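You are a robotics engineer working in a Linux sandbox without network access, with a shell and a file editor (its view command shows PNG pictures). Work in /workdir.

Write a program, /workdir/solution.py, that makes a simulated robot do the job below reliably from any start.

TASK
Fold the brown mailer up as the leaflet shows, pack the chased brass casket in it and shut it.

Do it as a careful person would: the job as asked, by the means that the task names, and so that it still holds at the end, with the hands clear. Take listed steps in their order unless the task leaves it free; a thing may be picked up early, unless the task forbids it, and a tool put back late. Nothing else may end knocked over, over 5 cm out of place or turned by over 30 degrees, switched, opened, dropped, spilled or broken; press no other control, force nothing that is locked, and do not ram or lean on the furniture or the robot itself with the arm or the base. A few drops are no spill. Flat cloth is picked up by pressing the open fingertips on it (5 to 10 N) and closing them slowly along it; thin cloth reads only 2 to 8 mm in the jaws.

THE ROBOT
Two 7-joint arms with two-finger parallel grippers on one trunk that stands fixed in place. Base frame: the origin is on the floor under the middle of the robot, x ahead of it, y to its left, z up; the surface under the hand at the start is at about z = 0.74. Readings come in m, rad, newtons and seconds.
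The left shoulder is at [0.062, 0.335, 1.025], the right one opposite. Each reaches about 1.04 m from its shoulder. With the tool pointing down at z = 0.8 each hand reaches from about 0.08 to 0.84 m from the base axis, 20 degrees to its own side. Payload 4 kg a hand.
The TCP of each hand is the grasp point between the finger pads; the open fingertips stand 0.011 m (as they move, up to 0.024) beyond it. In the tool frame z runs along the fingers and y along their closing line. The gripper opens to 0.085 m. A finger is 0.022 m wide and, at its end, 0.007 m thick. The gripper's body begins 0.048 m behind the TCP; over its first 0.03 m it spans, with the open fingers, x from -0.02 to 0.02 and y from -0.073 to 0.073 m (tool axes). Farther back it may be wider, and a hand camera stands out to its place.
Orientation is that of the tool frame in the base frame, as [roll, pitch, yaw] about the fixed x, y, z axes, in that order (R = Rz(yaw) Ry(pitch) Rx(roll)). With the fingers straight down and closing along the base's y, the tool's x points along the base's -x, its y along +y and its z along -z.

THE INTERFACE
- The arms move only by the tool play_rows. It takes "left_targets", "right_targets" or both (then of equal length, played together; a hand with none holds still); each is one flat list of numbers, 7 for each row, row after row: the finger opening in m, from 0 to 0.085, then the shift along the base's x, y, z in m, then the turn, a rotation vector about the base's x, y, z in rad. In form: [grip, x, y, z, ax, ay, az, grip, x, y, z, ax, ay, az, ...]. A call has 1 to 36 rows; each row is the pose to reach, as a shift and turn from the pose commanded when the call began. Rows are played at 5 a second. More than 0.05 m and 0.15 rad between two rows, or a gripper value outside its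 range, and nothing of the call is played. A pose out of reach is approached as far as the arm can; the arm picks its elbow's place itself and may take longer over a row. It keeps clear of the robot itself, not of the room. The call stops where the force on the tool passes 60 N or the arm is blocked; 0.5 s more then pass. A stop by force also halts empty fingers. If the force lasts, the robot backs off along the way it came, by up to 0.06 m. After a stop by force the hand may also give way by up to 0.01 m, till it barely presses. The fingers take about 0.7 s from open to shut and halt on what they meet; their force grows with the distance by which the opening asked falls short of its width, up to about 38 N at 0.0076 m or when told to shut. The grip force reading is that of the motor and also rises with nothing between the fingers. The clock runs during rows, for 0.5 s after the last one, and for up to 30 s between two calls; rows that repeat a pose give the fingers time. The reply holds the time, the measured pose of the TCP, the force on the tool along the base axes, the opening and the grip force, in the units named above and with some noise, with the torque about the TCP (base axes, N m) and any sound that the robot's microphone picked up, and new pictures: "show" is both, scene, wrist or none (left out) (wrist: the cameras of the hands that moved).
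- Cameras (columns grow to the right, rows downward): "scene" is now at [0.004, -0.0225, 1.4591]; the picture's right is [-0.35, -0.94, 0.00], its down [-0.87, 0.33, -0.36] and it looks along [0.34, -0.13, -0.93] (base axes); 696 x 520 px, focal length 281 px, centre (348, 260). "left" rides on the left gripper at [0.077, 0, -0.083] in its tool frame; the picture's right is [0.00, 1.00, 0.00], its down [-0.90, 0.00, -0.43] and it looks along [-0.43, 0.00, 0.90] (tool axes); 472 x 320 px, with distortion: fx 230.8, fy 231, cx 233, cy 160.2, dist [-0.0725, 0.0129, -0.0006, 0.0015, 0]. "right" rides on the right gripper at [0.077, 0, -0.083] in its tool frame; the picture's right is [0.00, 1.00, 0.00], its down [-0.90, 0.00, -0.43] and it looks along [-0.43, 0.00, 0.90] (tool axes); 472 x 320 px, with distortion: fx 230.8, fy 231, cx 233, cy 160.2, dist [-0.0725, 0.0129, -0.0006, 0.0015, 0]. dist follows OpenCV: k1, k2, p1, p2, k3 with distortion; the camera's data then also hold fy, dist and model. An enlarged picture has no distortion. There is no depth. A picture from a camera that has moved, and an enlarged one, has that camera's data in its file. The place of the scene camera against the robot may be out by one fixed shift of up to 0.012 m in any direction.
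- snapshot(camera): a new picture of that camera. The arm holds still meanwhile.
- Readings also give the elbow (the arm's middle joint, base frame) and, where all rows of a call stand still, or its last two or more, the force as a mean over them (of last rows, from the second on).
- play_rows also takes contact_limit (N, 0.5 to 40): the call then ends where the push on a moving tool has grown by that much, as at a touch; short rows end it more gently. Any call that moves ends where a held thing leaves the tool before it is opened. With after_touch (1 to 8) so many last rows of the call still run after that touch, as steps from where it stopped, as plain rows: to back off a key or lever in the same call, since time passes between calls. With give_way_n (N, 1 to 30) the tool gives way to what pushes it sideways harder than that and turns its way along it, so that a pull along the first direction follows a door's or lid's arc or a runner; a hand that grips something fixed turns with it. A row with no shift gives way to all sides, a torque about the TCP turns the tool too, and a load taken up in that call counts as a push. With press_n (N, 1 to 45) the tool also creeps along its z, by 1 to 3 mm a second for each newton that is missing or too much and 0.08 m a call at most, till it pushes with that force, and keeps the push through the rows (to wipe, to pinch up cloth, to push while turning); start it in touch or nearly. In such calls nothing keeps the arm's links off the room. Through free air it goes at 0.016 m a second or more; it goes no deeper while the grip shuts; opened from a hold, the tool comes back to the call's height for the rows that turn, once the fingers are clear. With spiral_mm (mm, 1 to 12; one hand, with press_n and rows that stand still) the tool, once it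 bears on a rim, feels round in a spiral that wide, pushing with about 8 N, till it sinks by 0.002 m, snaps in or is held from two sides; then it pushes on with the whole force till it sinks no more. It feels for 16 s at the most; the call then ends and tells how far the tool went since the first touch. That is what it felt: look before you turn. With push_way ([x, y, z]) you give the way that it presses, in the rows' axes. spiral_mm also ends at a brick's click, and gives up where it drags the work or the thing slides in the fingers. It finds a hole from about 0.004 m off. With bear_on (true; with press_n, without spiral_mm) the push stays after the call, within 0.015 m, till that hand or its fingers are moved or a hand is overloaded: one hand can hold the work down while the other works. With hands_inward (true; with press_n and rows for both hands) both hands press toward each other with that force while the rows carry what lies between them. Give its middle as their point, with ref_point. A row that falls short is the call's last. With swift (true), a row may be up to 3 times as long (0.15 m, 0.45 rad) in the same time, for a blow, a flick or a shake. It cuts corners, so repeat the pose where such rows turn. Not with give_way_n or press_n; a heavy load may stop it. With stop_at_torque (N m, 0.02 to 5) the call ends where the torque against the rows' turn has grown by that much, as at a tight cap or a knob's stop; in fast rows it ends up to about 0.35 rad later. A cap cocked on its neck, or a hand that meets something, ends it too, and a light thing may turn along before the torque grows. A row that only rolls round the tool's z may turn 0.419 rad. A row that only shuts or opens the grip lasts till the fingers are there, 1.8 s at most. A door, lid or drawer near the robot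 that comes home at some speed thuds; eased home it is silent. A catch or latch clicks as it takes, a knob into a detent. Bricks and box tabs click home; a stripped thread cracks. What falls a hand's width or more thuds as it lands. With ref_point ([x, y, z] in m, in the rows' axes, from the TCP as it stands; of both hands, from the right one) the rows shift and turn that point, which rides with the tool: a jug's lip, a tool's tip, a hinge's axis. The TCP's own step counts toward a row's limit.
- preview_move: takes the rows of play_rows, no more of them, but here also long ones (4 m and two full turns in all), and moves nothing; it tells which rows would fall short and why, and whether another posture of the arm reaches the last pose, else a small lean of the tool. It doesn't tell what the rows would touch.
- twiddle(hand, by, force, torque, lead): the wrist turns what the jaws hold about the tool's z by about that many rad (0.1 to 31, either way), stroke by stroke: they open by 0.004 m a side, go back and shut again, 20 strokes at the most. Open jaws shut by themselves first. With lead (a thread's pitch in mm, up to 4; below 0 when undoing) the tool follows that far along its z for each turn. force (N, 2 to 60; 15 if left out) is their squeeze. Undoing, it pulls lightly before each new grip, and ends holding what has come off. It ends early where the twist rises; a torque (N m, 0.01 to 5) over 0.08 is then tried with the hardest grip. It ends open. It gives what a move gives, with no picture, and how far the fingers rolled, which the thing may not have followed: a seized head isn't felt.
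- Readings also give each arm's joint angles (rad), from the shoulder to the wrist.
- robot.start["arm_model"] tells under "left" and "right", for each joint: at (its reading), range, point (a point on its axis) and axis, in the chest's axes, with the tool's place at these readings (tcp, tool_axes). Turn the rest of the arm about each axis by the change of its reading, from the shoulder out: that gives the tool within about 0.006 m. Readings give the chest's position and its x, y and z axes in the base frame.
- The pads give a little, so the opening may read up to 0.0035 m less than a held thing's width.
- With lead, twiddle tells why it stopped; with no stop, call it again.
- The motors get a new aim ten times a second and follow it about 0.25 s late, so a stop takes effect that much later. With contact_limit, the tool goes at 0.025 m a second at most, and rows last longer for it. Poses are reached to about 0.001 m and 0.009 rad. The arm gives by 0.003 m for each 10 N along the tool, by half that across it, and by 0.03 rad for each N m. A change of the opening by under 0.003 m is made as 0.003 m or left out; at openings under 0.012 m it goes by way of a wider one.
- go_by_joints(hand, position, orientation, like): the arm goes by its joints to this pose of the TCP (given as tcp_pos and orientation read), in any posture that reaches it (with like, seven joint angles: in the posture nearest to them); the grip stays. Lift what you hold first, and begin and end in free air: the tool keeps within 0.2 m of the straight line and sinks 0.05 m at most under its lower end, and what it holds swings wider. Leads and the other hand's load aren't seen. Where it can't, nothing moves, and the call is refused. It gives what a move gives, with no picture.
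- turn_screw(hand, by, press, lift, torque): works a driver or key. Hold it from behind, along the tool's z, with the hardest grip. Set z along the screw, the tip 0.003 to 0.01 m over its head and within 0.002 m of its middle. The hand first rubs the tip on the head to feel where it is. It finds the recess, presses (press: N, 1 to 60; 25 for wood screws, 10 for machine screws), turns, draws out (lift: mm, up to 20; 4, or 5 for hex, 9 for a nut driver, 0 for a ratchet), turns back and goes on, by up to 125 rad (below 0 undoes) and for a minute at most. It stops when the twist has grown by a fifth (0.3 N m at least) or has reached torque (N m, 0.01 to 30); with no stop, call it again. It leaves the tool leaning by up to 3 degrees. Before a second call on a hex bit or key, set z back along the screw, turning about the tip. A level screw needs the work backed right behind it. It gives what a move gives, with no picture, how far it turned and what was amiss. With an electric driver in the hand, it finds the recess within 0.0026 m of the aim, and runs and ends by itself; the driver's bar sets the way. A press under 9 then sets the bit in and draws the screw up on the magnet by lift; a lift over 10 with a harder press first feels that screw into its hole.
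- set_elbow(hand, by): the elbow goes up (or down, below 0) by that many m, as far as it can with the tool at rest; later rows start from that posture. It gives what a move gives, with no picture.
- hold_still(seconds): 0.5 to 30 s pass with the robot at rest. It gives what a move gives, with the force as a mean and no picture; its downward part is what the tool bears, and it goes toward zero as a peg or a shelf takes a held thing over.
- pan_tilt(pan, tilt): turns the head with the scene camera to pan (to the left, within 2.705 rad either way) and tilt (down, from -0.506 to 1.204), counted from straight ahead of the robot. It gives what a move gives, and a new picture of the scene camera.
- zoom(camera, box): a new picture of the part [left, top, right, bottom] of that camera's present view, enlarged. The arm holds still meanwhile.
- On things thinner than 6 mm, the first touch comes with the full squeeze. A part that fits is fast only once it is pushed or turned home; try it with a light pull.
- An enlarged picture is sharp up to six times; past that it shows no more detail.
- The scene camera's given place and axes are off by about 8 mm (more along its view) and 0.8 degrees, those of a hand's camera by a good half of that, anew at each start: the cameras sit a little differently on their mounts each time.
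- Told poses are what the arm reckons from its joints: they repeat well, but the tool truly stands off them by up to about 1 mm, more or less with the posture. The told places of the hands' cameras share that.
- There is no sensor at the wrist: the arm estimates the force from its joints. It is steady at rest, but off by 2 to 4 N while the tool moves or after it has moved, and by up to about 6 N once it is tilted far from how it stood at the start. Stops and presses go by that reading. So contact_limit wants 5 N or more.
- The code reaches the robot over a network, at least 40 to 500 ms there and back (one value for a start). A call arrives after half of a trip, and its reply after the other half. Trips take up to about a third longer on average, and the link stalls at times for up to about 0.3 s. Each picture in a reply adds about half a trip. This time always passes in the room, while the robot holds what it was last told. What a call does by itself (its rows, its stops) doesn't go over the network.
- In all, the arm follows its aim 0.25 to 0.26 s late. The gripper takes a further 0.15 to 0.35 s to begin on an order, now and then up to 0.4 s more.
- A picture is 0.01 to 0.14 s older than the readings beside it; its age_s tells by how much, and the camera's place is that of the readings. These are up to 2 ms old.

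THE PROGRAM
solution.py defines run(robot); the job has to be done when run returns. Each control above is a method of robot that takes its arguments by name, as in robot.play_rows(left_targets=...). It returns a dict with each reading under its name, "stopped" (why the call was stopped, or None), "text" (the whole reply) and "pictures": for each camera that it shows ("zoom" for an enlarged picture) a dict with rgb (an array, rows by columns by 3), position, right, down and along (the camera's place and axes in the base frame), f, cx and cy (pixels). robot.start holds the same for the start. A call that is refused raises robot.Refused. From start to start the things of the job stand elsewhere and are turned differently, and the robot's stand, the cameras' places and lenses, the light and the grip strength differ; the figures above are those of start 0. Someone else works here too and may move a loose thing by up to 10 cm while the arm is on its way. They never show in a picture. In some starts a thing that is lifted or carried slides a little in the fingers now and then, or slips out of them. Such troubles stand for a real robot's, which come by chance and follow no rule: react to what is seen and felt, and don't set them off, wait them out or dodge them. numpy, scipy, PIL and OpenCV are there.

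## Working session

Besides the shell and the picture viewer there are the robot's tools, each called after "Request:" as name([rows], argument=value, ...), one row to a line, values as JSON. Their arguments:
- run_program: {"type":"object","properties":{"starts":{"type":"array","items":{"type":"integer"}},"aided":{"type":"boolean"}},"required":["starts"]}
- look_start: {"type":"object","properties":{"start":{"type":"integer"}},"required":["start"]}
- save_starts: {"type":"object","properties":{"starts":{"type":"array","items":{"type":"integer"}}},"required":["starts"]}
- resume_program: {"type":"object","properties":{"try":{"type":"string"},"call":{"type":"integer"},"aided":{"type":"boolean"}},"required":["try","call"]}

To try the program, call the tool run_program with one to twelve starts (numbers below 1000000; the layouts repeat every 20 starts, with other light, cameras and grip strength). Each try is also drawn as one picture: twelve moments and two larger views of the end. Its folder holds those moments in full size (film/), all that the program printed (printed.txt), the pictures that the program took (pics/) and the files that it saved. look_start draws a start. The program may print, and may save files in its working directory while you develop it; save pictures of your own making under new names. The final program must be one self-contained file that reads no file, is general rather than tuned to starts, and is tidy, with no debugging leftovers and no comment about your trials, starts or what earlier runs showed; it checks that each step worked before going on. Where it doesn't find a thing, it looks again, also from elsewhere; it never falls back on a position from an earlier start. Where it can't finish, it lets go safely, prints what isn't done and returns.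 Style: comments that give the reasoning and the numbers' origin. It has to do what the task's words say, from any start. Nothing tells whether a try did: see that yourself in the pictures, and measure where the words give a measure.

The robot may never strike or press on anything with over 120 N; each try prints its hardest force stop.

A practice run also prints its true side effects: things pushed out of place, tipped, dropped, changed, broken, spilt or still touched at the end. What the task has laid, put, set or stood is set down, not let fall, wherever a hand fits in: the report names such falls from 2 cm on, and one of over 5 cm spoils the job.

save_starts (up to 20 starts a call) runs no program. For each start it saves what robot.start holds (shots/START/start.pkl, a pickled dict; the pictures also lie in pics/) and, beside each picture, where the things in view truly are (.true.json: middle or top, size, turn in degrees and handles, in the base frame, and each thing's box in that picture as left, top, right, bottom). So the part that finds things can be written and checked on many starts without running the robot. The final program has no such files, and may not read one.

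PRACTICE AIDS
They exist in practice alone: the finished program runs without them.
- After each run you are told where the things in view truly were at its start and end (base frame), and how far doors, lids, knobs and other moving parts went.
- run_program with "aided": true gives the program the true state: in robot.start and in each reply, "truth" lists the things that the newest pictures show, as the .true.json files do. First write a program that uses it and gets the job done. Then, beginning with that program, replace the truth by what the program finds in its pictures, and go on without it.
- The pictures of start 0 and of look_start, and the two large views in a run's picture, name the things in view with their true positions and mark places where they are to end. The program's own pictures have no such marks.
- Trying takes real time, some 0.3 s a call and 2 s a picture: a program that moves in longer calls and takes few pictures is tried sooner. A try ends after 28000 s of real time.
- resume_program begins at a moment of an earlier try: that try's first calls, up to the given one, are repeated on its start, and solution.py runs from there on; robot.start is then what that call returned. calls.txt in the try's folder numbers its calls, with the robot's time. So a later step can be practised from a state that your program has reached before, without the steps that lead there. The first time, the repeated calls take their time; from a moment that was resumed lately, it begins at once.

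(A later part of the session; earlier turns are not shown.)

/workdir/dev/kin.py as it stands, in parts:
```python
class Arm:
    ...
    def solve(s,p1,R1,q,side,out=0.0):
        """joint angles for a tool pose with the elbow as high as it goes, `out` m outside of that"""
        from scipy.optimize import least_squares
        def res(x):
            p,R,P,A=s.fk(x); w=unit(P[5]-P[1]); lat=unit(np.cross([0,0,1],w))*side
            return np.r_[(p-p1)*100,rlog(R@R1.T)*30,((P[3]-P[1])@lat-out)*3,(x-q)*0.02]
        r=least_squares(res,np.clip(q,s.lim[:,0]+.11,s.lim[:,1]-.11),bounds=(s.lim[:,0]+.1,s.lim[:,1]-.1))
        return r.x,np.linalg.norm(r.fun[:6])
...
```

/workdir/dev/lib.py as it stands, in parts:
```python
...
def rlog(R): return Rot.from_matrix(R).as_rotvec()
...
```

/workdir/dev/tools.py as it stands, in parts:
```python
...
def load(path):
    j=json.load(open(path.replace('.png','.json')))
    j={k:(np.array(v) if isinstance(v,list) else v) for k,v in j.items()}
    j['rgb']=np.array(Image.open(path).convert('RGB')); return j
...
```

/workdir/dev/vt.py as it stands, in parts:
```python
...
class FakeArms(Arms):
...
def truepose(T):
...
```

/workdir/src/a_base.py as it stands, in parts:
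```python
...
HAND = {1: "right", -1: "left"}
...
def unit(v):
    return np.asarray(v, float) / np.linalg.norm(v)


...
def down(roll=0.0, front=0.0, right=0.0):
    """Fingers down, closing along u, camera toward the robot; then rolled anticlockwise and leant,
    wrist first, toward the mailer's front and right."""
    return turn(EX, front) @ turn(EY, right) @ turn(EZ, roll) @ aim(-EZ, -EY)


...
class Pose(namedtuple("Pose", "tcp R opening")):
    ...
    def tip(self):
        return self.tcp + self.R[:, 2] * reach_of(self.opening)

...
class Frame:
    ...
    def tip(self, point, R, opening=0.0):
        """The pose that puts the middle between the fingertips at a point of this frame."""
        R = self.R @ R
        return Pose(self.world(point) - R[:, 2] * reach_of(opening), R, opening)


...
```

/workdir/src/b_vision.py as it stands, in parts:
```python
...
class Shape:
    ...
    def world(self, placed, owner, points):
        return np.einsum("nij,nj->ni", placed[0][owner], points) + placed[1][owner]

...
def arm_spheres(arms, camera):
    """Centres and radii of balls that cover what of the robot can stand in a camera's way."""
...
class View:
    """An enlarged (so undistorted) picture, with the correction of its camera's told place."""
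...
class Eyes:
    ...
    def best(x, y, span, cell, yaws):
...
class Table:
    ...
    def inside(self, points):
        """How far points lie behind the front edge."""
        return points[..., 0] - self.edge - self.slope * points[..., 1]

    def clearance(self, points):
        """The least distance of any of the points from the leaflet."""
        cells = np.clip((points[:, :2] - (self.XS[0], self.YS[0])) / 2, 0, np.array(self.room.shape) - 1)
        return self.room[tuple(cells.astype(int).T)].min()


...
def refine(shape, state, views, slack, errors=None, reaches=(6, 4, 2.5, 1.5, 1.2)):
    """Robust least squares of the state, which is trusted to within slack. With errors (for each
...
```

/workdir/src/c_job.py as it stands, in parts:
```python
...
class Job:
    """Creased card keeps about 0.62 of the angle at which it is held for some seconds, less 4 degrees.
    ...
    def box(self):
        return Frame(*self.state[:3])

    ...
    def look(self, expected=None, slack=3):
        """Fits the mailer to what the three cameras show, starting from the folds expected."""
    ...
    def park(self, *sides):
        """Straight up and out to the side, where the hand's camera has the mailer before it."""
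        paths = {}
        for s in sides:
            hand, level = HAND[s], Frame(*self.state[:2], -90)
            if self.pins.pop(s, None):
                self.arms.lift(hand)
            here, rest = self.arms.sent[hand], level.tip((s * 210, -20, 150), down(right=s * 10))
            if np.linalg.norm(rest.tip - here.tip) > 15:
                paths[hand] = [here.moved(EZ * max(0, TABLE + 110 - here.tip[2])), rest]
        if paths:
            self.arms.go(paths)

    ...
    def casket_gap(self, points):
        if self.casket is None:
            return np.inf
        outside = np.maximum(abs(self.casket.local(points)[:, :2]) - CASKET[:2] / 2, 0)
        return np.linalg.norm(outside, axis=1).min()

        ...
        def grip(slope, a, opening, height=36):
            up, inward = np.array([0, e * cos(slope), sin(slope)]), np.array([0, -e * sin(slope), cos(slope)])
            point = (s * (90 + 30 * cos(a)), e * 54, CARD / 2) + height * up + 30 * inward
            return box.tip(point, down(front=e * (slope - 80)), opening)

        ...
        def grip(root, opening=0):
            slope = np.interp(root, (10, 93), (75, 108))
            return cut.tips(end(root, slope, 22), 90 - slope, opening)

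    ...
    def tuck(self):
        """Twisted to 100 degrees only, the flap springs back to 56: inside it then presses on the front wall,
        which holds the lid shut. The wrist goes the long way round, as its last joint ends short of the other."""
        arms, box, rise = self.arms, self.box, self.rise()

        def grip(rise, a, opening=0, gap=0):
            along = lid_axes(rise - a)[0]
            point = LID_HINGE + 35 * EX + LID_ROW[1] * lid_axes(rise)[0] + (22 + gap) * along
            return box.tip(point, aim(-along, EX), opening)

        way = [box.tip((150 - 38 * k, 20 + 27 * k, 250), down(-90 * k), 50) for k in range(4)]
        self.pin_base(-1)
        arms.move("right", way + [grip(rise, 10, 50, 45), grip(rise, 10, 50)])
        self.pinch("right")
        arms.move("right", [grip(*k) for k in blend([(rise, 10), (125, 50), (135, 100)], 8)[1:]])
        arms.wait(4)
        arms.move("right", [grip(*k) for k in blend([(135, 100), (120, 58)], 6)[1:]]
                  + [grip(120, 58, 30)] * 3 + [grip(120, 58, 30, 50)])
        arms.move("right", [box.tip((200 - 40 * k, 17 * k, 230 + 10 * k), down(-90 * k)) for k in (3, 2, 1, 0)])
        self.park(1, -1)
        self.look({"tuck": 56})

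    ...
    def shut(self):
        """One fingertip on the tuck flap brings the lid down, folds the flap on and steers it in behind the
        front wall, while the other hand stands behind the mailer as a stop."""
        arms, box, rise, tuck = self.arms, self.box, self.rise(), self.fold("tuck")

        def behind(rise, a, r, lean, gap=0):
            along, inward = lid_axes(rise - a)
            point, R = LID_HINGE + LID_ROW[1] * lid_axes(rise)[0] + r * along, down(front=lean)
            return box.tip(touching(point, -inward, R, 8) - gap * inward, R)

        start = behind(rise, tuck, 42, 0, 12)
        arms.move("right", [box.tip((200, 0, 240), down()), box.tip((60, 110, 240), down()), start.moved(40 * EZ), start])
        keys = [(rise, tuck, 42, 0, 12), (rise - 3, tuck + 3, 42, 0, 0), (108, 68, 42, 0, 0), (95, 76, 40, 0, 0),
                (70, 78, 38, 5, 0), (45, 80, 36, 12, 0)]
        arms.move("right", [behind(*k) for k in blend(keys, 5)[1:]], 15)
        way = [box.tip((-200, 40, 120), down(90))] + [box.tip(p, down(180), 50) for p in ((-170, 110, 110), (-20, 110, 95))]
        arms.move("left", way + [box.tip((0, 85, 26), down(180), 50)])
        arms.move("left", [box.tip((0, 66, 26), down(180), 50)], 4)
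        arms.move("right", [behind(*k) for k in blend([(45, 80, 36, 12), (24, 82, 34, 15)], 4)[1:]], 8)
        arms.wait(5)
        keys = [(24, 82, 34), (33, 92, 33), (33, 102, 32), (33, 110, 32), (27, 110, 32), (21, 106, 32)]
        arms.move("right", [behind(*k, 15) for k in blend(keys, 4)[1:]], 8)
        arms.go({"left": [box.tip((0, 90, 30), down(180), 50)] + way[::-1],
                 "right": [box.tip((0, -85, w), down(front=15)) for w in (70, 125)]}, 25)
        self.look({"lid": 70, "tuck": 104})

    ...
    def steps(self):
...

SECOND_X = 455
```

```bash
cd /workdir && cat > dev/mock.py <<'E'
import sys,json
exec(open('/workdir/dev/vt.py').read())
exec(open('/workdir/src/c_job.py').read())
Rot=Rotation; rv=lambda v: Rot.from_rotvec(v).as_matrix(); rlog=rotvec
class Arm:
    def __init__(s,start,h):
        m=start['arm_model'][h]; s.q0=np.array(m['at']); s.lim=np.array(m['range']); s.pt=np.array(m['point']); s.ax=np.array([unit(a) for a in m['axis']])
        s.tcp=np.array(m['tcp']); s.R0=Rot.from_matrix(np.array(m['tool_axes']).T).as_matrix(); s.o=np.array(start['chest position']); s.C=np.array(start['chest axes']).T
    def fk(s,q):
        R=s.C.copy(); t=s.o.copy(); P=[]; A=[]
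        for p,a,Q in zip(s.pt,s.ax,rv(s.ax*(q-s.q0)[:,None])):
            P.append(R@p+t); A.append(R@a); t=t+R@(p-Q@p); R=R@Q
        return R@s.tcp+t,R@s.R0,np.array(P),np.array(A)
    def follow(s,q,p1,R1,n=3):
        for k in range(n):
            p,R,P,A=s.fk(q); J=np.vstack([np.cross(A,p-P).T,A.T]); e=np.r_[p1-p,rlog(R1@R.T)]
            q=q+J.T@np.linalg.solve(J@J.T+1e-4*np.eye(6),e/max(1,n-1-k))
        return q,P
class Robot:
    class Refused(Exception): pass
    def __init__(s,n):
        s.start=pickle.load(open(f'/workdir/shots/{n}/start.pkl','rb')); s.r=dict(s.start,text='',stopped=None); s.t=0
        s.arm={h:Arm(s.start,h) for h in HAND.values()}; s.q={h:np.array(s.start[h+'_joint angles']) for h in HAND.values()}
        s.p={h:(np.array(s.r[h+'_tcp_pos']),Rot.from_euler('xyz',s.r[h+'_orientation']).as_matrix()) for h in HAND.values()}; s.trace=[]
    def hold_still(s,seconds): s.t+=seconds; return s.r
    def pan_tilt(s,**k): return dict(s.r,pictures=s.start['pictures'])
    def play_rows(s,**k):
        s.r=dict(s.r,stopped=None)
        for h in HAND.values():
            if h+'_targets' not in k: continue
            p0,R0=s.p[h]; rows=np.reshape(k[h+'_targets'],(-1,7)); prev=np.zeros(7)
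            for r in rows:
                assert np.linalg.norm(r[1:4]-prev[1:4])<.05 and np.linalg.norm(rlog(rv(r[4:])@rv(prev[4:]).T))<.15; prev=r
                s.p[h]=(p0+r[1:4],rv(r[4:])@R0); s.q[h],P=s.arm[h].follow(s.q[h],*s.p[h]); s.trace.append((h,s.q[h],P[3],s.p[h]))
            s.r.update({h+'_tcp_pos':s.p[h][0],h+'_orientation':Rot.from_matrix(s.p[h][1]).as_euler('xyz'),h+'_opening':max(r[0],.003),h+'_joint angles':s.q[h],h+'_elbow':P[3]})
        s.t+=len(rows)*.2+.9
        return s.r
class Mock(Job):
    def survey(s):
        d=s.arms.robot.start; v=View('scene',d['pictures']['scene'],arm_spheres(FakeArms(d),'scene'))
        J=json.load(open(f'/workdir/shots/{s.n}/pics/000_scene.true.json')); J=J if isinstance(J,list) else J.get('things',J); T={t['name']:t for t in J}
        s.state[:3]=truepose(T); s.state=refine(S,s.state,[v],np.r_[1e-3,1e-3,1e-3,np.zeros(len(s.state)-3)],{'scene':np.zeros(6)},(25,16,12,8,6,4,3))
        s.eyes.view=lambda c,p: v
        st=s.state.copy(); g=globals(); keep={k:g[k] for k in('search_place','refine')}
        g['search_place']=g['refine']=lambda *a,**k: st.copy()
        try: Job.survey(s)
        finally: g.update(keep)
        s.true_casket=s.casket; g['find_casket0']=g.get('find_casket0',find_casket); s.places=[]
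    def fit(s,state,views,slacks):
        s.places.append(state[:3].copy()); return state
    def pack(s):
        g=globals(); g['find_casket']=lambda *a,**k: s.true_casket
        try: Job.pack(s)
        finally: g['find_casket']=g['find_casket0']
def trial(n,verbose=False):
    R=Robot(n); j=Mock(R); j.n=n; out=[]
    for f,*a in j.steps():
        R.trace=[]; f(*a); name=f.__name__+''.join(map(str,a)); s=''
        for h in HAND.values():
            T=[t for t in R.trace if t[0]==h]
            if not T: continue
            q=np.array([t[1] for t in T]); e=np.array([t[2] for t in T]); lim=R.arm[h].lim
            m=np.minimum(q-lim[:,0],lim[:,1]-q).min(0); y=abs(e[:,1]).max()
            bad=[f'J{i+1}:{x:.2f}' for i,x in enumerate(m) if x<(.25 if verbose else .1)]+([f'ey={y:.2f}'] if y>(.33 if h=='left' else .6) else [])+([f'ez={e[:,2].min():.2f}'] if e[:,2].min()<1.1 else [])
            if bad: s+=f' {h[0]}['+' '.join(bad)+']'
        if s: out.append(name+s)
        if name=='slide': print(n,'strokes',len(j.places),j.state[:3].round(0),'edge',round(j.table.inside(j.box.origin)),'gap',round(j.table.clearance(j.box.world([(u,266,0) for u in range(-70,51,10)]))),'casket',round(j.casket_gap(j.box.world([(-217,v,0) for v in range(-60,180,10)]))),end=' | ')
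    print(round(R.t),'s;','; '.join(out),flush=True)
if __name__=='__main__':
    for n in map(int,sys.argv[1:]): trial(n,len(sys.argv)==2)
E
export OMP_NUM_THREADS=1; (python3 dev/mock.py 0 1 2 3 4 5 6 7 8 9 > /tmp/a.txt 2>&1 &  python3 dev/mock.py 10 11 12 13 14 15 16 17 18 19 > /tmp/b.txt 2>&1; wait); cat /tmp/a.txt /tmp/b.txt
```

```text
0 strokes 3 [ 355. -150.  -90.] edge 119 gap 59 casket 50 | 670 s; slide r[J7:0.07]; break_front r[J7:0.02]; back_wall r[J7:-0.18]; push_back r[J7:-0.18]; front_wall r[J7:0.02]; ear11 r[J7:0.02]; ear1-1 r[J4:0.10 J7:0.01]; first_side r[J7:-0.02]; roll_side1 r[J7:-0.20]; seat_side1-22 r[J7:-0.20]; raise_side-1 r[J7:-0.11]; wing1 r[J7:-0.31]; tuck r[J4:0.10 J6:-0.00 J7:-0.43]; shut r[J7:-0.46]; press_lid r[J7:-0.45]
1 strokes 1 [ 360. -130.  -90.] edge 125 gap 66 casket 65 | 652 s; survey l[ey=0.35]; break_front r[J7:0.06]; back_wall r[J7:-0.12]; push_back r[J7:-0.12] l[ey=0.34]; front_wall r[J7:0.06]; ear11 r[J7:0.06]; ear1-1 r[J4:0.09 J7:0.05]; first_side r[J7:0.02]; roll_side1 r[J7:-0.16]; seat_side1-22 r[J7:-0.16]; raise_side-1 r[J7:-0.07]; roll_side-1 l[ey=0.34]; wing1 r[J7:-0.26]; tuck r[J6:-0.03 J7:-0.38]; shut r[J7:-0.41]; press_lid r[J7:-0.40]
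2 strokes 2 [ 355. -130.  -90.] edge 120 gap 61 casket 139 | 666 s; survey l[ey=0.38]; slide r[J7:-0.23] l[ey=0.36]; break_front r[J7:-0.24] l[ey=0.34]; back_wall r[J7:-0.32] l[ey=0.34]; push_back r[J7:-0.32] l[ey=0.35]; front_wall r[J7:-0.13] l[ey=0.34]; ear-11 r[J7:-0.03] l[ey=0.34]; ear-1-1 l[ey=0.34]; ear11 r[J7:-0.16]; ear1-1 r[J4:0.09 J7:-0.23]; first_side r[J7:-0.16] l[ey=0.34]; roll_side1 r[J7:-0.33]; look l[ey=0.34]; seat_side1-22 r[J7:-0.33]; raise_side-1 r[J7:-0.23] l[ey=0.33]; roll_side-1 l[ey=0.35]; wing1 r[J7:-0.42]; tuck r[J6:-0.06 J7:-0.48]; shut r[J7:-0.52]; press_lid r[J7:-0.50]
3 strokes 1 [ 345. -155.  -90.] edge 111 gap 62 casket 52 | 650 s; survey r[J7:-1.45] l[ey=0.35]; slide r[J4:0.08 J7:0.02] l[ey=0.34]; break_front r[J7:-1.51] l[ey=0.33]; back_wall r[J7:-1.60] l[ey=0.33]; push_back l[ey=0.34]; front_wall l[ey=0.33]; ear-11 l[ey=0.33]; ear-1-1 l[ey=0.34]; ear1-1 r[J4:0.07]; first_side r[J7:-0.12] l[ey=0.34]; look l[ey=0.33]; roll_side-1 l[ey=0.34]; wing1 r[J6:0.02 J7:-3.16]; tuck r[J4:0.07 J6:-0.24 J7:-4.68 ez=0.99]; shut r[J7:-0.36]; press_lid r[J7:-0.07]
4 strokes 2 [ 360. -135.  -90.] edge 125 gap 80 casket 54 | 661 s; survey r[J7:-1.54]; slide r[J7:0.01]; break_front r[J7:-1.60]; back_wall r[J7:-1.72]; ear1-1 r[J4:0.06]; first_side r[J7:-0.19]; roll_side-1 l[J7:0.03]; wing1 r[J6:0.04 J7:-3.23]; tuck r[J6:-0.23 J7:-4.76 ez=0.99]; shut r[J7:-0.42]; press_lid r[J7:-0.12]
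5 strokes 2 [ 360. -130.  -90.] edge 126 gap 93 casket 71 | 662 s; survey l[ey=0.36]; slide l[ey=0.35]; break_front l[ey=0.35]; back_wall l[ey=0.35]; push_back l[ey=0.36]; front_wall l[ey=0.35]; ear-11 l[ey=0.35]; ear-1-1 l[ey=0.35]; ear1-1 r[J4:0.09]; first_side l[ey=0.35]; roll_side1 r[J7:0.01]; look l[ey=0.35]; seat_side1-22 r[J7:0.01]; raise_side-1 l[ey=0.34]; roll_side-1 l[ey=0.36]; wing1 r[J7:-0.10]; tuck r[J6:-0.01 J7:-0.29]; shut r[J7:-0.31]; press_lid r[J7:-0.29]
6 strokes 2 [ 360. -130.  -90.] edge 124 gap 84 casket 109 | 661 s; survey l[ey=0.36]; slide r[J7:-0.08] l[ey=0.35]; break_front r[J7:-0.10] l[ey=0.35]; back_wall r[J7:-0.23] l[ey=0.35]; push_back r[J7:-0.23] l[ey=0.36]; front_wall r[J7:-0.04] l[ey=0.35]; ear-11 r[J7:0.06] l[ey=0.35]; ear-1-1 l[ey=0.35]; ear11 r[J7:-0.04]; ear1-1 r[J4:0.09 J7:-0.10]; first_side r[J7:-0.07] l[ey=0.35]; roll_side1 r[J7:-0.25]; look l[ey=0.35]; seat_side1-22 r[J7:-0.25]; raise_side-1 r[J7:-0.16] l[ey=0.34]; roll_side-1 l[ey=0.36]; wing1 r[J7:-0.35]; tuck r[J6:-0.04 J7:-0.44]; shut r[J7:-0.47]; press_lid r[J7:-0.45]
7 strokes 1 [ 360. -130.  -90.] edge 125 gap 69 casket 84 | 652 s; survey l[ey=0.34]; slide r[J7:-0.22] l[ey=0.33]; break_front r[J7:-0.23] l[ey=0.33]; back_wall r[J7:-0.31] l[ey=0.33]; push_back r[J7:-0.31] l[ey=0.34]; front_wall r[J7:-0.13] l[ey=0.34]; ear-11 r[J7:-0.03] l[ey=0.34]; ear-1-1 l[ey=0.34]; ear11 r[J7:-0.16]; ear1-1 r[J4:0.09 J7:-0.24]; first_side r[J7:-0.16] l[ey=0.34]; roll_side1 r[J7:-0.33]; look l[ey=0.33]; seat_side1-22 r[J7:-0.33]; raise_side-1 r[J7:-0.24]; roll_side-1 l[ey=0.35]; wing1 r[J7:-0.42]; tuck r[J6:-0.06 J7:-0.49]; shut r[J7:-0.52]; press_lid r[J7:-0.51]
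8 strokes 2 [ 335. -130.  -90.] edge 143 gap 61 casket 84 | 664 s; survey l[ey=0.38]; slide r[J7:-0.18] l[ey=0.37]; break_front r[J7:-0.20] l[ey=0.35]; back_wall r[J7:-0.35] l[ey=0.35]; push_back r[J7:-0.35] l[ey=0.36]; front_wall r[J7:-0.08] l[ey=0.35]; ear-11 r[J7:0.02] l[ey=0.35]; ear-1-1 l[ey=0.35]; ear11 r[J7:-0.08]; ear1-1 r[J4:0.09 J7:-0.15]; first_side r[J7:-0.11] l[ey=0.35]; roll_side1 r[J7:-0.28]; look l[ey=0.35]; seat_side1-22 r[J7:-0.28]; raise_side-1 r[J7:-0.19] l[ey=0.34]; roll_side-1 l[ey=0.36]; wing1 r[J7:-0.38]; tuck r[J6:-0.05 J7:-0.45]; shut r[J7:-0.49]; press_lid r[J7:-0.47]
9 strokes 2 [ 360. -160.  -90.] edge 124 gap 72 casket 51 | 662 s; survey l[ey=0.35]; slide r[J7:-0.05] l[ey=0.34]; break_front r[J7:-0.09]; back_wall r[J7:-0.24]; push_back r[J7:-0.24] l[ey=0.34]; front_wall r[J7:-0.05]; ear-11 r[J7:0.04]; ear-1-1 l[ey=0.33]; ear11 r[J7:-0.05]; ear1-1 r[J7:-0.09]; first_side r[J7:-0.09]; roll_side1 r[J7:-0.27]; seat_side1-22 r[J7:-0.27]; raise_side-1 r[J7:-0.17]; roll_side-1 l[ey=0.33]; wing1 r[J7:-0.37]; tuck r[J4:0.08 J6:0.00 J7:-0.48]; shut r[J7:-0.52]; press_lid r[J7:-0.51]
10 strokes 2 [ 365. -165.  -90.] edge 85 gap 138 casket 52 | 661 s; survey r[J7:-1.42]; slide r[J7:0.08]; break_front r[J7:-1.53]; back_wall r[J7:-1.65 ez=1.10]; ear1-1 r[J4:0.08]; first_side r[J7:-0.08]; wing1 r[J6:0.01 J7:-3.13]; tuck r[J4:0.06 J6:-0.24 J7:-4.65 ez=0.99]; shut r[J7:-0.33]; press_lid r[J7:-0.03]
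11 strokes 1 [ 365. -130.  -90.] edge 130 gap 80 casket 84 | 652 s; survey l[ey=0.36]; slide l[ey=0.35]; break_front l[ey=0.35]; back_wall r[J7:0.04] l[ey=0.35]; push_back r[J7:0.04] l[ey=0.36]; front_wall l[ey=0.35]; ear-11 l[ey=0.35]; ear-1-1 l[ey=0.35]; ear1-1 r[J4:0.09]; first_side l[ey=0.35]; roll_side1 r[J7:-0.05]; look l[ey=0.35]; seat_side1-22 r[J7:-0.05]; raise_side-1 r[J7:0.05] l[ey=0.34]; roll_side-1 l[ey=0.36]; wing1 r[J7:-0.16]; tuck r[J6:-0.02 J7:-0.32]; shut r[J7:-0.34]; press_lid r[J7:-0.33]
12 strokes 2 [ 360. -130.  -90.] edge 86 gap 108 casket 115 | 661 s; survey l[ey=0.36]; slide l[ey=0.34]; break_front l[ey=0.34]; back_wall l[ey=0.34]; push_back l[ey=0.35]; front_wall l[ey=0.34]; ear-11 l[ey=0.34]; ear-1-1 l[ey=0.34]; ear1-1 r[J4:0.09]; first_side l[ey=0.34]; look l[ey=0.34]; roll_side-1 l[ey=0.35]; wing1 r[J7:0.06]; tuck r[J6:-0.00 J7:-0.19]; shut r[J7:-0.21]; press_lid r[J7:-0.19]
13 strokes 2 [ 360. -130.  -90.] edge 124 gap 104 casket 75 | 661 s; survey l[ey=0.36]; slide r[J7:-0.03] l[ey=0.34]; break_front r[J7:-0.06] l[ey=0.34]; back_wall r[J7:-0.21] l[ey=0.34]; push_back r[J7:-0.21] l[ey=0.35]; front_wall r[J7:-0.02] l[ey=0.34]; ear-11 r[J7:0.08] l[ey=0.34]; ear-1-1 l[ey=0.34]; ear11 r[J7:-0.01]; ear1-1 r[J4:0.09 J7:-0.06]; first_side r[J7:-0.05] l[ey=0.34]; roll_side1 r[J7:-0.23]; look l[ey=0.34]; seat_side1-22 r[J7:-0.23]; raise_side-1 r[J7:-0.13] l[ey=0.33]; roll_side-1 l[ey=0.35]; wing1 r[J7:-0.33]; tuck r[J6:-0.04 J7:-0.42]; shut r[J7:-0.45]; press_lid r[J7:-0.44]
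14 strokes 2 [ 340. -130.  -90.] edge 152 gap 61 casket 82 | 663 s; survey l[ey=0.35]; slide r[J7:-0.20] l[ey=0.34]; break_front r[J7:-0.22] l[ey=0.34]; back_wall r[J7:-0.34] l[ey=0.34]; push_back r[J7:-0.34] l[ey=0.35]; front_wall r[J7:-0.09] l[ey=0.34]; ear-11 r[J7:0.00] l[ey=0.34]; ear-1-1 l[ey=0.34]; ear11 r[J7:-0.11]; ear1-1 r[J4:0.09 J7:-0.18]; first_side r[J7:-0.12] l[ey=0.34]; roll_side1 r[J7:-0.30]; look l[ey=0.34]; seat_side1-22 r[J7:-0.30]; raise_side-1 r[J7:-0.20] l[ey=0.33]; roll_side-1 l[ey=0.35]; wing1 r[J7:-0.39]; tuck r[J6:-0.05 J7:-0.46]; shut r[J7:-0.50]; press_lid r[J7:-0.48]
15 strokes 2 [ 350. -130.  -90.] edge 156 gap 61 casket 62 | 665 s; survey r[J7:-1.39]; slide r[J7:0.10] l[ey=0.33]; break_front r[J7:-1.57] l[ey=0.33]; back_wall r[J7:-1.67] l[ey=0.33]; push_back l[ey=0.34]; front_wall l[ey=0.33]; ear-11 l[ey=0.33]; ear-1-1 l[ey=0.34]; ear1-1 r[J4:0.06]; first_side r[J7:-0.14] l[ey=0.34]; look l[ey=0.33]; roll_side-1 l[ey=0.34]; wing1 r[J6:0.03 J7:-3.23]; tuck r[J6:-0.24 J7:-4.78 ez=0.97]; shut r[J7:-0.39]; press_lid r[J7:-0.12]
16 strokes 1 [ 365. -130.  -90.] edge 89 gap 129 casket 110 | 650 s; survey l[ey=0.37]; slide r[J7:-0.19] l[ey=0.35]; break_front r[J7:-0.20] l[ey=0.35]; back_wall r[J7:-0.28] l[ey=0.35]; push_back r[J7:-0.28] l[ey=0.36]; front_wall r[J7:-0.11] l[ey=0.35]; ear-11 r[J7:-0.02] l[ey=0.35]; ear-1-1 l[ey=0.35]; ear11 r[J7:-0.14]; ear1-1 r[J4:0.09 J7:-0.21]; first_side r[J7:-0.14] l[ey=0.35]; roll_side1 r[J7:-0.31]; look l[ey=0.35]; seat_side1-22 r[J7:-0.31]; raise_side-1 r[J7:-0.22] l[ey=0.34]; roll_side-1 l[ey=0.36]; wing1 r[J7:-0.41]; tuck r[J6:-0.06 J7:-0.48]; shut r[J7:-0.51]; press_lid r[J7:-0.49]
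17 strokes 1 [ 320. -130.  -90.] edge 129 gap 58 casket 55 | 653 s; survey r[J7:-1.23]; slide r[J4:0.02]; break_front r[J7:-1.47]; back_wall r[J7:-1.54]; ear1-1 r[J4:0.06]; first_side r[J7:-0.04]; roll_side-1 l[ey=0.33]; wing1 r[J6:0.00 J7:-3.20]; tuck r[J6:-0.25 J7:-4.78 ez=0.95]; shut r[J7:-0.33]; press_lid r[J7:-0.08]
18 strokes 2 [ 360. -135.  -90.] edge 88 gap 142 casket 50 | 659 s; survey l[ey=0.34]; slide r[J7:0.01] l[ey=0.33]; break_front r[J7:-0.03] l[ey=0.33]; back_wall r[J7:-0.19]; push_back r[J7:-0.19] l[ey=0.34]; front_wall r[J7:0.00] l[ey=0.33]; ear-11 r[J7:0.10] l[ey=0.33]; ear-1-1 l[ey=0.33]; ear11 r[J7:0.01]; ear1-1 r[J4:0.09 J7:-0.03]; first_side r[J7:-0.03] l[ey=0.33]; roll_side1 r[J7:-0.21]; seat_side1-22 r[J7:-0.21]; raise_side-1 r[J7:-0.12]; roll_side-1 l[ey=0.34]; wing1 r[J7:-0.31]; tuck r[J6:-0.03 J7:-0.42]; shut r[J7:-0.45]; press_lid r[J7:-0.44]
19 strokes 2 [ 370. -130.  -90.] edge 86 gap 136 casket 58 | 660 s; survey l[ey=0.37]; slide r[J7:-0.03] l[ey=0.37]; break_front r[J7:-0.05] l[ey=0.36]; back_wall r[J7:-0.18] l[ey=0.36]; push_back r[J7:-0.18] l[ey=0.37]; front_wall r[J7:-0.02] l[ey=0.36]; ear-11 r[J7:0.08] l[ey=0.36]; ear-1-1 l[ey=0.36]; ear11 r[J7:-0.01] l[ey=0.34]; ear1-1 r[J4:0.09 J7:-0.06]; first_side r[J7:-0.05] l[ey=0.36]; roll_side1 r[J7:-0.23]; look l[ey=0.36]; seat_side1-22 r[J7:-0.23]; raise_side-1 r[J7:-0.13] l[ey=0.35]; roll_side-1 l[ey=0.37]; seat_side-10 l[ey=0.33]; wing1 r[J7:-0.33]; tuck r[J6:-0.04 J7:-0.42]; shut r[J7:-0.45]; press_lid r[J7:-0.44]
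```

```bash
cd /workdir && grep -h "^jump" runs/*/log.txt | head -4 | cut -c1-260; cat > dev/m2.py <<'E'
exec(open('/workdir/dev/mock.py').read().split("if __name__")[0])
from scipy.optimize import least_squares
def solve(A,p1,R1,q,side,out):
    def res(x):
        p,R,P,_=A.fk(x); w=unit(P[5]-P[1]); lat=unit(np.cross([0,0,1],w))*side
        return np.r_[(p-p1)*100,rlog(R@R1.T)*30,((P[3]-P[1])@lat-out)*10,(x-q)*0.02]
    return least_squares(res,q).x
def record(n,place):
    R=Robot(n); j=Mock(R); j.n=n; seq=[]
    for f,*a in j.steps():
        if f.__name__=='slide': j.state[:3]=place; j.look(); R.trace=[]; rest=dict(R.p); continue
        R.trace=[]; f(*a)
        if f.__name__!='survey': seq.append((f.__name__[:8]+''.join(map(str,a)),R.trace))
    return R,rest,seq
if __name__=='__main__':
  for place in ((320,-130,-90),(365,-165,-90)):
    R,rest,seq=record(5,place)
    for h,side,q0 in (('right',-1,[-.5,.8,-.8,1.8,.6,.6,2.4]),('left',1,[.3,.7,-.4,1.8,.4,.6,2.2])):
        A=R.arm[h]
        for out in (-.15,-.1,-.05,0,.05,.1,.15):
            q=solve(A,*rest[h],np.array(q0),side,out); qs=q.copy(); best={}
            for name,T in seq:
                for t in T:
                    if t[0]!=h: continue
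                    q,P=A.follow(q,*t[3]); m=np.minimum(q-A.lim[:,0],A.lim[:,1]-q)
                    for k,x in (('J4',m[3]),('J6',m[5]),('J7',m[6]),('ey',-abs(P[3][1])),('ez',P[3][2]),('in',P[3][1]*side)):
                        if k not in best or x<best[k][0]: best[k]=(x,name)
            print(place[0],h[0],out,qs.round(1),' '.join(f'{k}={x:.2f}@{n}' for k,(x,n) in best.items()))
E
OMP_NUM_THREADS=1 python3 dev/m2.py
```

```text
320 r -0.15 [ 1.   0.4  1.7  2.3 -0.6  1.1  4.2] J4=0.05@ear1-1 J6=-0.26@tuck J7=-1.78@ear1-1 ey=-0.25@tuck ez=0.93@tuck in=-0.08@tuck
320 r -0.1 [ 1.   0.2  1.5  2.3 -0.5  1.   4. ] J4=0.06@ear1-1 J6=-0.26@tuck J7=-1.77@ear1-1 ey=-0.27@back_wal ez=0.94@tuck in=-0.08@tuck
320 r -0.05 [ 0.9  0.1  1.3  2.3 -0.4  0.9  3.8] J4=0.06@ear1-1 J6=-0.25@tuck J7=-1.75@ear1-1 ey=-0.30@back_wal ez=0.96@tuck in=-0.08@tuck
320 r 0 [-0.3  0.1  0.   2.3 -0.2  0.8  3.6] J4=0.09@ear1-1 J6=-0.16@tuck J7=-1.12@ear1-1 ey=-0.44@ear1-1 ez=1.13@tuck in=-0.08@tuck
320 r 0.05 [-1.2  0.2 -1.   2.3 -0.1  0.8  3.4] J4=0.09@ear1-1 J6=-0.06@tuck J7=-0.52@shut ey=-0.49@roll_sid1 ez=1.18@back_wal in=0.11@wing1
320 r 0.1 [-1.4  0.3 -1.3  2.3  0.1  0.8  3.2] J4=0.09@ear1-1 J6=-0.04@tuck J7=-0.47@shut ey=-0.51@roll_sid1 ez=1.17@back_wal in=0.12@wing1
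320 r 0.15 [-1.4  0.4 -1.5  2.3  0.3  0.8  2.9] J4=0.09@ear1-1 J6=-0.03@tuck J7=-0.43@shut ey=-0.52@roll_sid1 ez=1.17@back_wal in=0.13@tuck
320 l -0.15 [ 1.7  0.4  1.4  2.2 -0.7  1.   3.2] J4=0.29@ear-1-1 J6=0.24@wing-1 J7=-0.86@ear-1-1 ey=-0.15@back_wal ez=1.11@shut in=-0.07@front_wa
320 l -0.1 [ 1.6  0.3  1.1  2.2 -0.6  0.8  3.1] J4=0.30@ear-1-1 J6=0.30@wing-1 J7=-0.81@ear-1-1 ey=-0.20@back_wal ez=1.12@shut in=-0.06@wing-1
320 l -0.05 [ 1.3  0.2  0.7  2.2 -0.4  0.8  2.9] J4=0.31@ear-1-1 J6=0.39@wing-1 J7=-0.50@roll_sid-1 ey=-0.25@back_wal ez=1.14@shut in=-0.05@wing-1
320 l 0 [ 0.7  0.2  0.   2.1 -0.2  0.7  2.6] J4=0.32@ear-1-1 J6=0.55@wing-1 J7=-0.01@roll_sid-1 ey=-0.29@back_wal ez=1.18@shut in=-0.02@wing-1
320 l 0.05 [ 0.2  0.2 -0.6  2.1  0.   0.7  2.4] J4=0.32@ear-1-1 J6=0.58@raise_si-1 J7=0.41@wing-1 ey=-0.34@roll_sid-1 ez=1.20@shut in=0.01@wing-1
320 l 0.1 [-0.1  0.3 -1.   2.1  0.3  0.7  2.1] J4=0.32@ear-1-1 J6=0.54@raise_si-1 J7=0.54@wing-1 ey=-0.36@push_bac ez=1.21@shut in=0.03@wing-1
320 l 0.15 [-0.2  0.5 -1.2  2.1  0.5  0.8  1.9] J4=0.32@ear-1-1 J6=0.50@raise_si-1 J7=0.66@wing-1 ey=-0.39@push_bac ez=1.21@shut in=0.04@break_fr
365 r -0.15 [ 0.7  0.4  1.4  2.2 -0.6  1.1  4.2] J4=0.06@tuck J6=-0.27@tuck J7=-1.83@ear1-1 ey=-0.27@tuck ez=0.95@tuck in=-0.07@tuck
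365 r -0.1 [ 0.6  0.3  1.1  2.2 -0.5  1.   4. ] J4=0.06@tuck J6=-0.25@tuck J7=-1.78@ear1-1 ey=-0.30@ear1-1 ez=0.97@tuck in=-0.07@tuck
365 r -0.05 [ 0.3  0.2  0.7  2.2 -0.4  0.9  3.8] J4=0.06@tuck J6=-0.22@tuck J7=-1.68@ear1-1 ey=-0.36@ear1-1 ez=1.03@tuck in=-0.08@tuck
365 r 0 [-0.3  0.2  0.   2.2 -0.2  0.9  3.6] J4=0.06@tuck J6=-0.14@tuck J7=-1.15@ear1-1 ey=-0.46@ear1-1 ez=1.13@back_wal in=-0.06@tuck
365 r 0.05 [-0.9  0.2 -0.6  2.1 -0.   0.8  3.4] J4=0.09@tuck J6=-0.04@tuck J7=-0.61@shut ey=-0.50@ear1-1 ez=1.13@back_wal in=0.10@wing1
365 r 0.1 [-1.2  0.3 -1.   2.1  0.1  0.9  3.2] J4=0.08@tuck J6=-0.00@tuck J7=-0.57@shut ey=-0.52@roll_sid1 ez=1.13@back_wal in=0.14@wing1
365 r 0.15 [-1.3  0.5 -1.2  2.1  0.3  0.9  3. ] J4=0.07@tuck J6=0.02@tuck J7=-0.49@shut ey=-0.55@roll_sid1 ez=1.13@back_wal in=0.16@tuck
365 l -0.15 [ 1.5  0.5  1.2  2.  -0.8  1.   3.2] J4=0.36@ear-1-1 J6=0.27@wing-1 J7=-0.70@ear-1-1 ey=-0.13@back_wal ez=1.10@shut in=-0.07@front_wa
365 l -0.1 [ 1.3  0.4  0.9  2.  -0.6  0.9  3. ] J4=0.37@ear-1-1 J6=0.33@wing-1 J7=-0.58@ear-1-1 ey=-0.17@back_wal ez=1.11@shut in=-0.05@wing-1
365 l -0.05 [ 1.1  0.3  0.5  2.  -0.4  0.8  2.8] J4=0.38@pack J6=0.38@wing-1 J7=-0.36@roll_sid-1 ey=-0.22@back_wal ez=1.13@shut in=-0.04@wing-1
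365 l 0 [ 0.7  0.3  0.   2.  -0.2  0.8  2.6] J4=0.39@pack J6=0.46@wing-1 J7=0.00@roll_sid-1 ey=-0.26@back_wal ez=1.15@shut in=-0.03@wing-1
365 l 0.05 [ 0.3  0.3 -0.4  2.   0.   0.7  2.4] J4=0.39@ear-1-1 J6=0.51@raise_si-1 J7=0.41@roll_sid-1 ey=-0.30@push_bac ez=1.17@shut in=-0.00@wing-1
365 l 0.1 [ 0.1  0.4 -0.8  2.   0.3  0.8  2.2] J4=0.39@ear-1-1 J6=0.47@raise_si-1 J7=0.60@wing-1 ey=-0.33@push_bac ez=1.18@shut in=0.01@wing-1
365 l 0.15 [-0.1  0.5 -1.1  2.   0.5  0.8  1.9] J4=0.40@ear-1-1 J6=0.43@raise_si-1 J7=0.75@wing-1 ey=-0.36@push_bac ez=1.18@shut in=0.03@wing-1
```

```bash
cd /workdir && python3 - <<'E'
p='src/c_job.py'; s=open(p).read()
s=s.replace("level.tip((s * 210, -20, 150), down(right=s * 10))","level.tip((s * 210, -20, 150), down(-s * 25, right=s * 8))")
s=s.replace("grip(rise, 10, 50, 45), grip(rise, 10, 50)])","grip(rise, 20, 50, 45), grip(rise, 20, 50)])").replace("[(rise, 10), (125, 50)","[(rise, 20), (125, 50)")
s=s.replace("[box.tip((200 - 40 * k, 17 * k, 230 + 10 * k), down(-90 * k)) for k in (3, 2, 1, 0)]","[box.tip((200 - 40 * k, 17 * k, 230 + 10 * k), down(-90 * k)) for k in (3, 2, 1)]")
s=s.replace("way = [box.tip((150 - 38 * k, 20 + 27 * k, 250), down(-90 * k), 50) for k in range(4)]","way = [box.tip((150 - 38 * k, 20 + 27 * k, 250), down(-90 * k), 50) for k in (0.5, 1, 2, 3)]")
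s=s.replace("[box.tip((200, 0, 240), down()), box.tip((60, 110, 240), down())","[box.tip((170, 0, 240), down(-25)), box.tip((60, 110, 240), down())")
s=s.replace("SECOND_X = 455","SECOND_X = 460")
open(p,'w').write(s)
p='dev/m2.py'; s=open(p).read()
s=s.replace("for out in (-.15,-.1,-.05,0,.05,.1,.15):","for out in ((.03,.07) if side>0 else (.12,.18,.22,.26)):")
s=s.replace("best[k]=(x,name)\n","best[k]=(x,name)\n                    if m[6]<.1: j7.add(name)\n").replace("best={}","best={}; j7=set()").replace("in best.items()))","in best.items()),*j7)")
open(p,'w').write(s)
E
OMP_NUM_THREADS=1 python3 dev/m2.py
```

```text
320 r 0.12 [-1.4  0.3 -1.4  2.3  0.2  0.8  2.5] J4=0.11@ear1-1 J6=0.33@tuck J7=-0.15@wing1 ey=-0.55@roll_sid1 ez=1.17@back_wal in=0.11@tuck wing1
320 r 0.18 [-1.4  0.5 -1.6  2.3  0.5  0.9  2.3] J4=0.11@ear1-1 J6=0.34@tuck J7=-0.01@wing1 ey=-0.57@roll_sid1 ez=1.16@back_wal in=0.08@tuck wing1
320 r 0.22 [-1.4  0.6 -1.6  2.3  0.6  1.   2.1] J4=0.11@ear1-1 J6=0.36@tuck J7=0.17@wing1 ey=-0.60@roll_sid1 ez=1.15@back_wal in=0.06@tuck
320 r 0.26 [-1.3  0.8 -1.8  2.3  0.7  1.1  1.9] J4=0.12@ear1-1 J6=0.36@break_fr J7=0.44@wing1 ey=-0.63@roll_sid1 ez=1.14@back_wal in=0.03@tuck
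320 l 0.03 [ 0.4  0.2 -0.4  2.1 -0.   0.7  2. ] J4=0.33@ear-1-1 J6=0.57@raise_si-1 J7=0.42@wing-1 ey=-0.34@roll_sid-1 ez=1.20@shut in=0.01@wing-1
320 l 0.07 [ 0.1  0.3 -0.7  2.1  0.1  0.7  1.8] J4=0.34@ear-1-1 J6=0.52@raise_si-1 J7=0.61@wing-1 ey=-0.37@roll_sid-1 ez=1.21@shut in=0.03@break_fr
365 r 0.12 [-1.2  0.4 -1.1  2.1  0.3  0.9  2.6] J4=0.09@tuck J6=0.29@back_wal J7=-0.22@wing1 ey=-0.57@roll_sid1 ez=1.13@back_wal in=0.15@tuck roll_sid1 shut wing1 tuck press_li
365 r 0.18 [-1.3  0.5 -1.4  2.1  0.5  0.9  2.4] J4=0.08@tuck J6=0.28@back_wal J7=0.00@wing1 ey=-0.60@roll_sid1 ez=1.12@back_wal in=0.11@tuck wing1
365 r 0.22 [-1.3  0.7 -1.5  2.1  0.6  1.   2.2] J4=0.08@tuck J6=0.27@back_wal J7=0.20@wing1 ey=-0.63@roll_sid1 ez=1.11@back_wal in=0.09@tuck
365 r 0.26 [-1.3  0.8 -1.6  2.1  0.8  1.2  2. ] J4=0.08@tuck J6=0.24@break_fr J7=0.46@wing1 ey=-0.66@roll_sid1 ez=1.11@back_wal in=0.05@tuck
365 l 0.03 [ 0.5  0.3 -0.3  1.9 -0.   0.8  2. ] J4=0.39@pack J6=0.50@raise_si-1 J7=0.41@roll_sid-1 ey=-0.30@roll_sid-1 ez=1.16@shut in=-0.00@wing-1
365 l 0.07 [ 0.2  0.4 -0.6  1.9  0.2  0.8  1.8] J4=0.40@pack J6=0.46@raise_si-1 J7=0.64@wing-1 ey=-0.33@roll_sid-1 ez=1.17@shut in=0.02@wing-1
```

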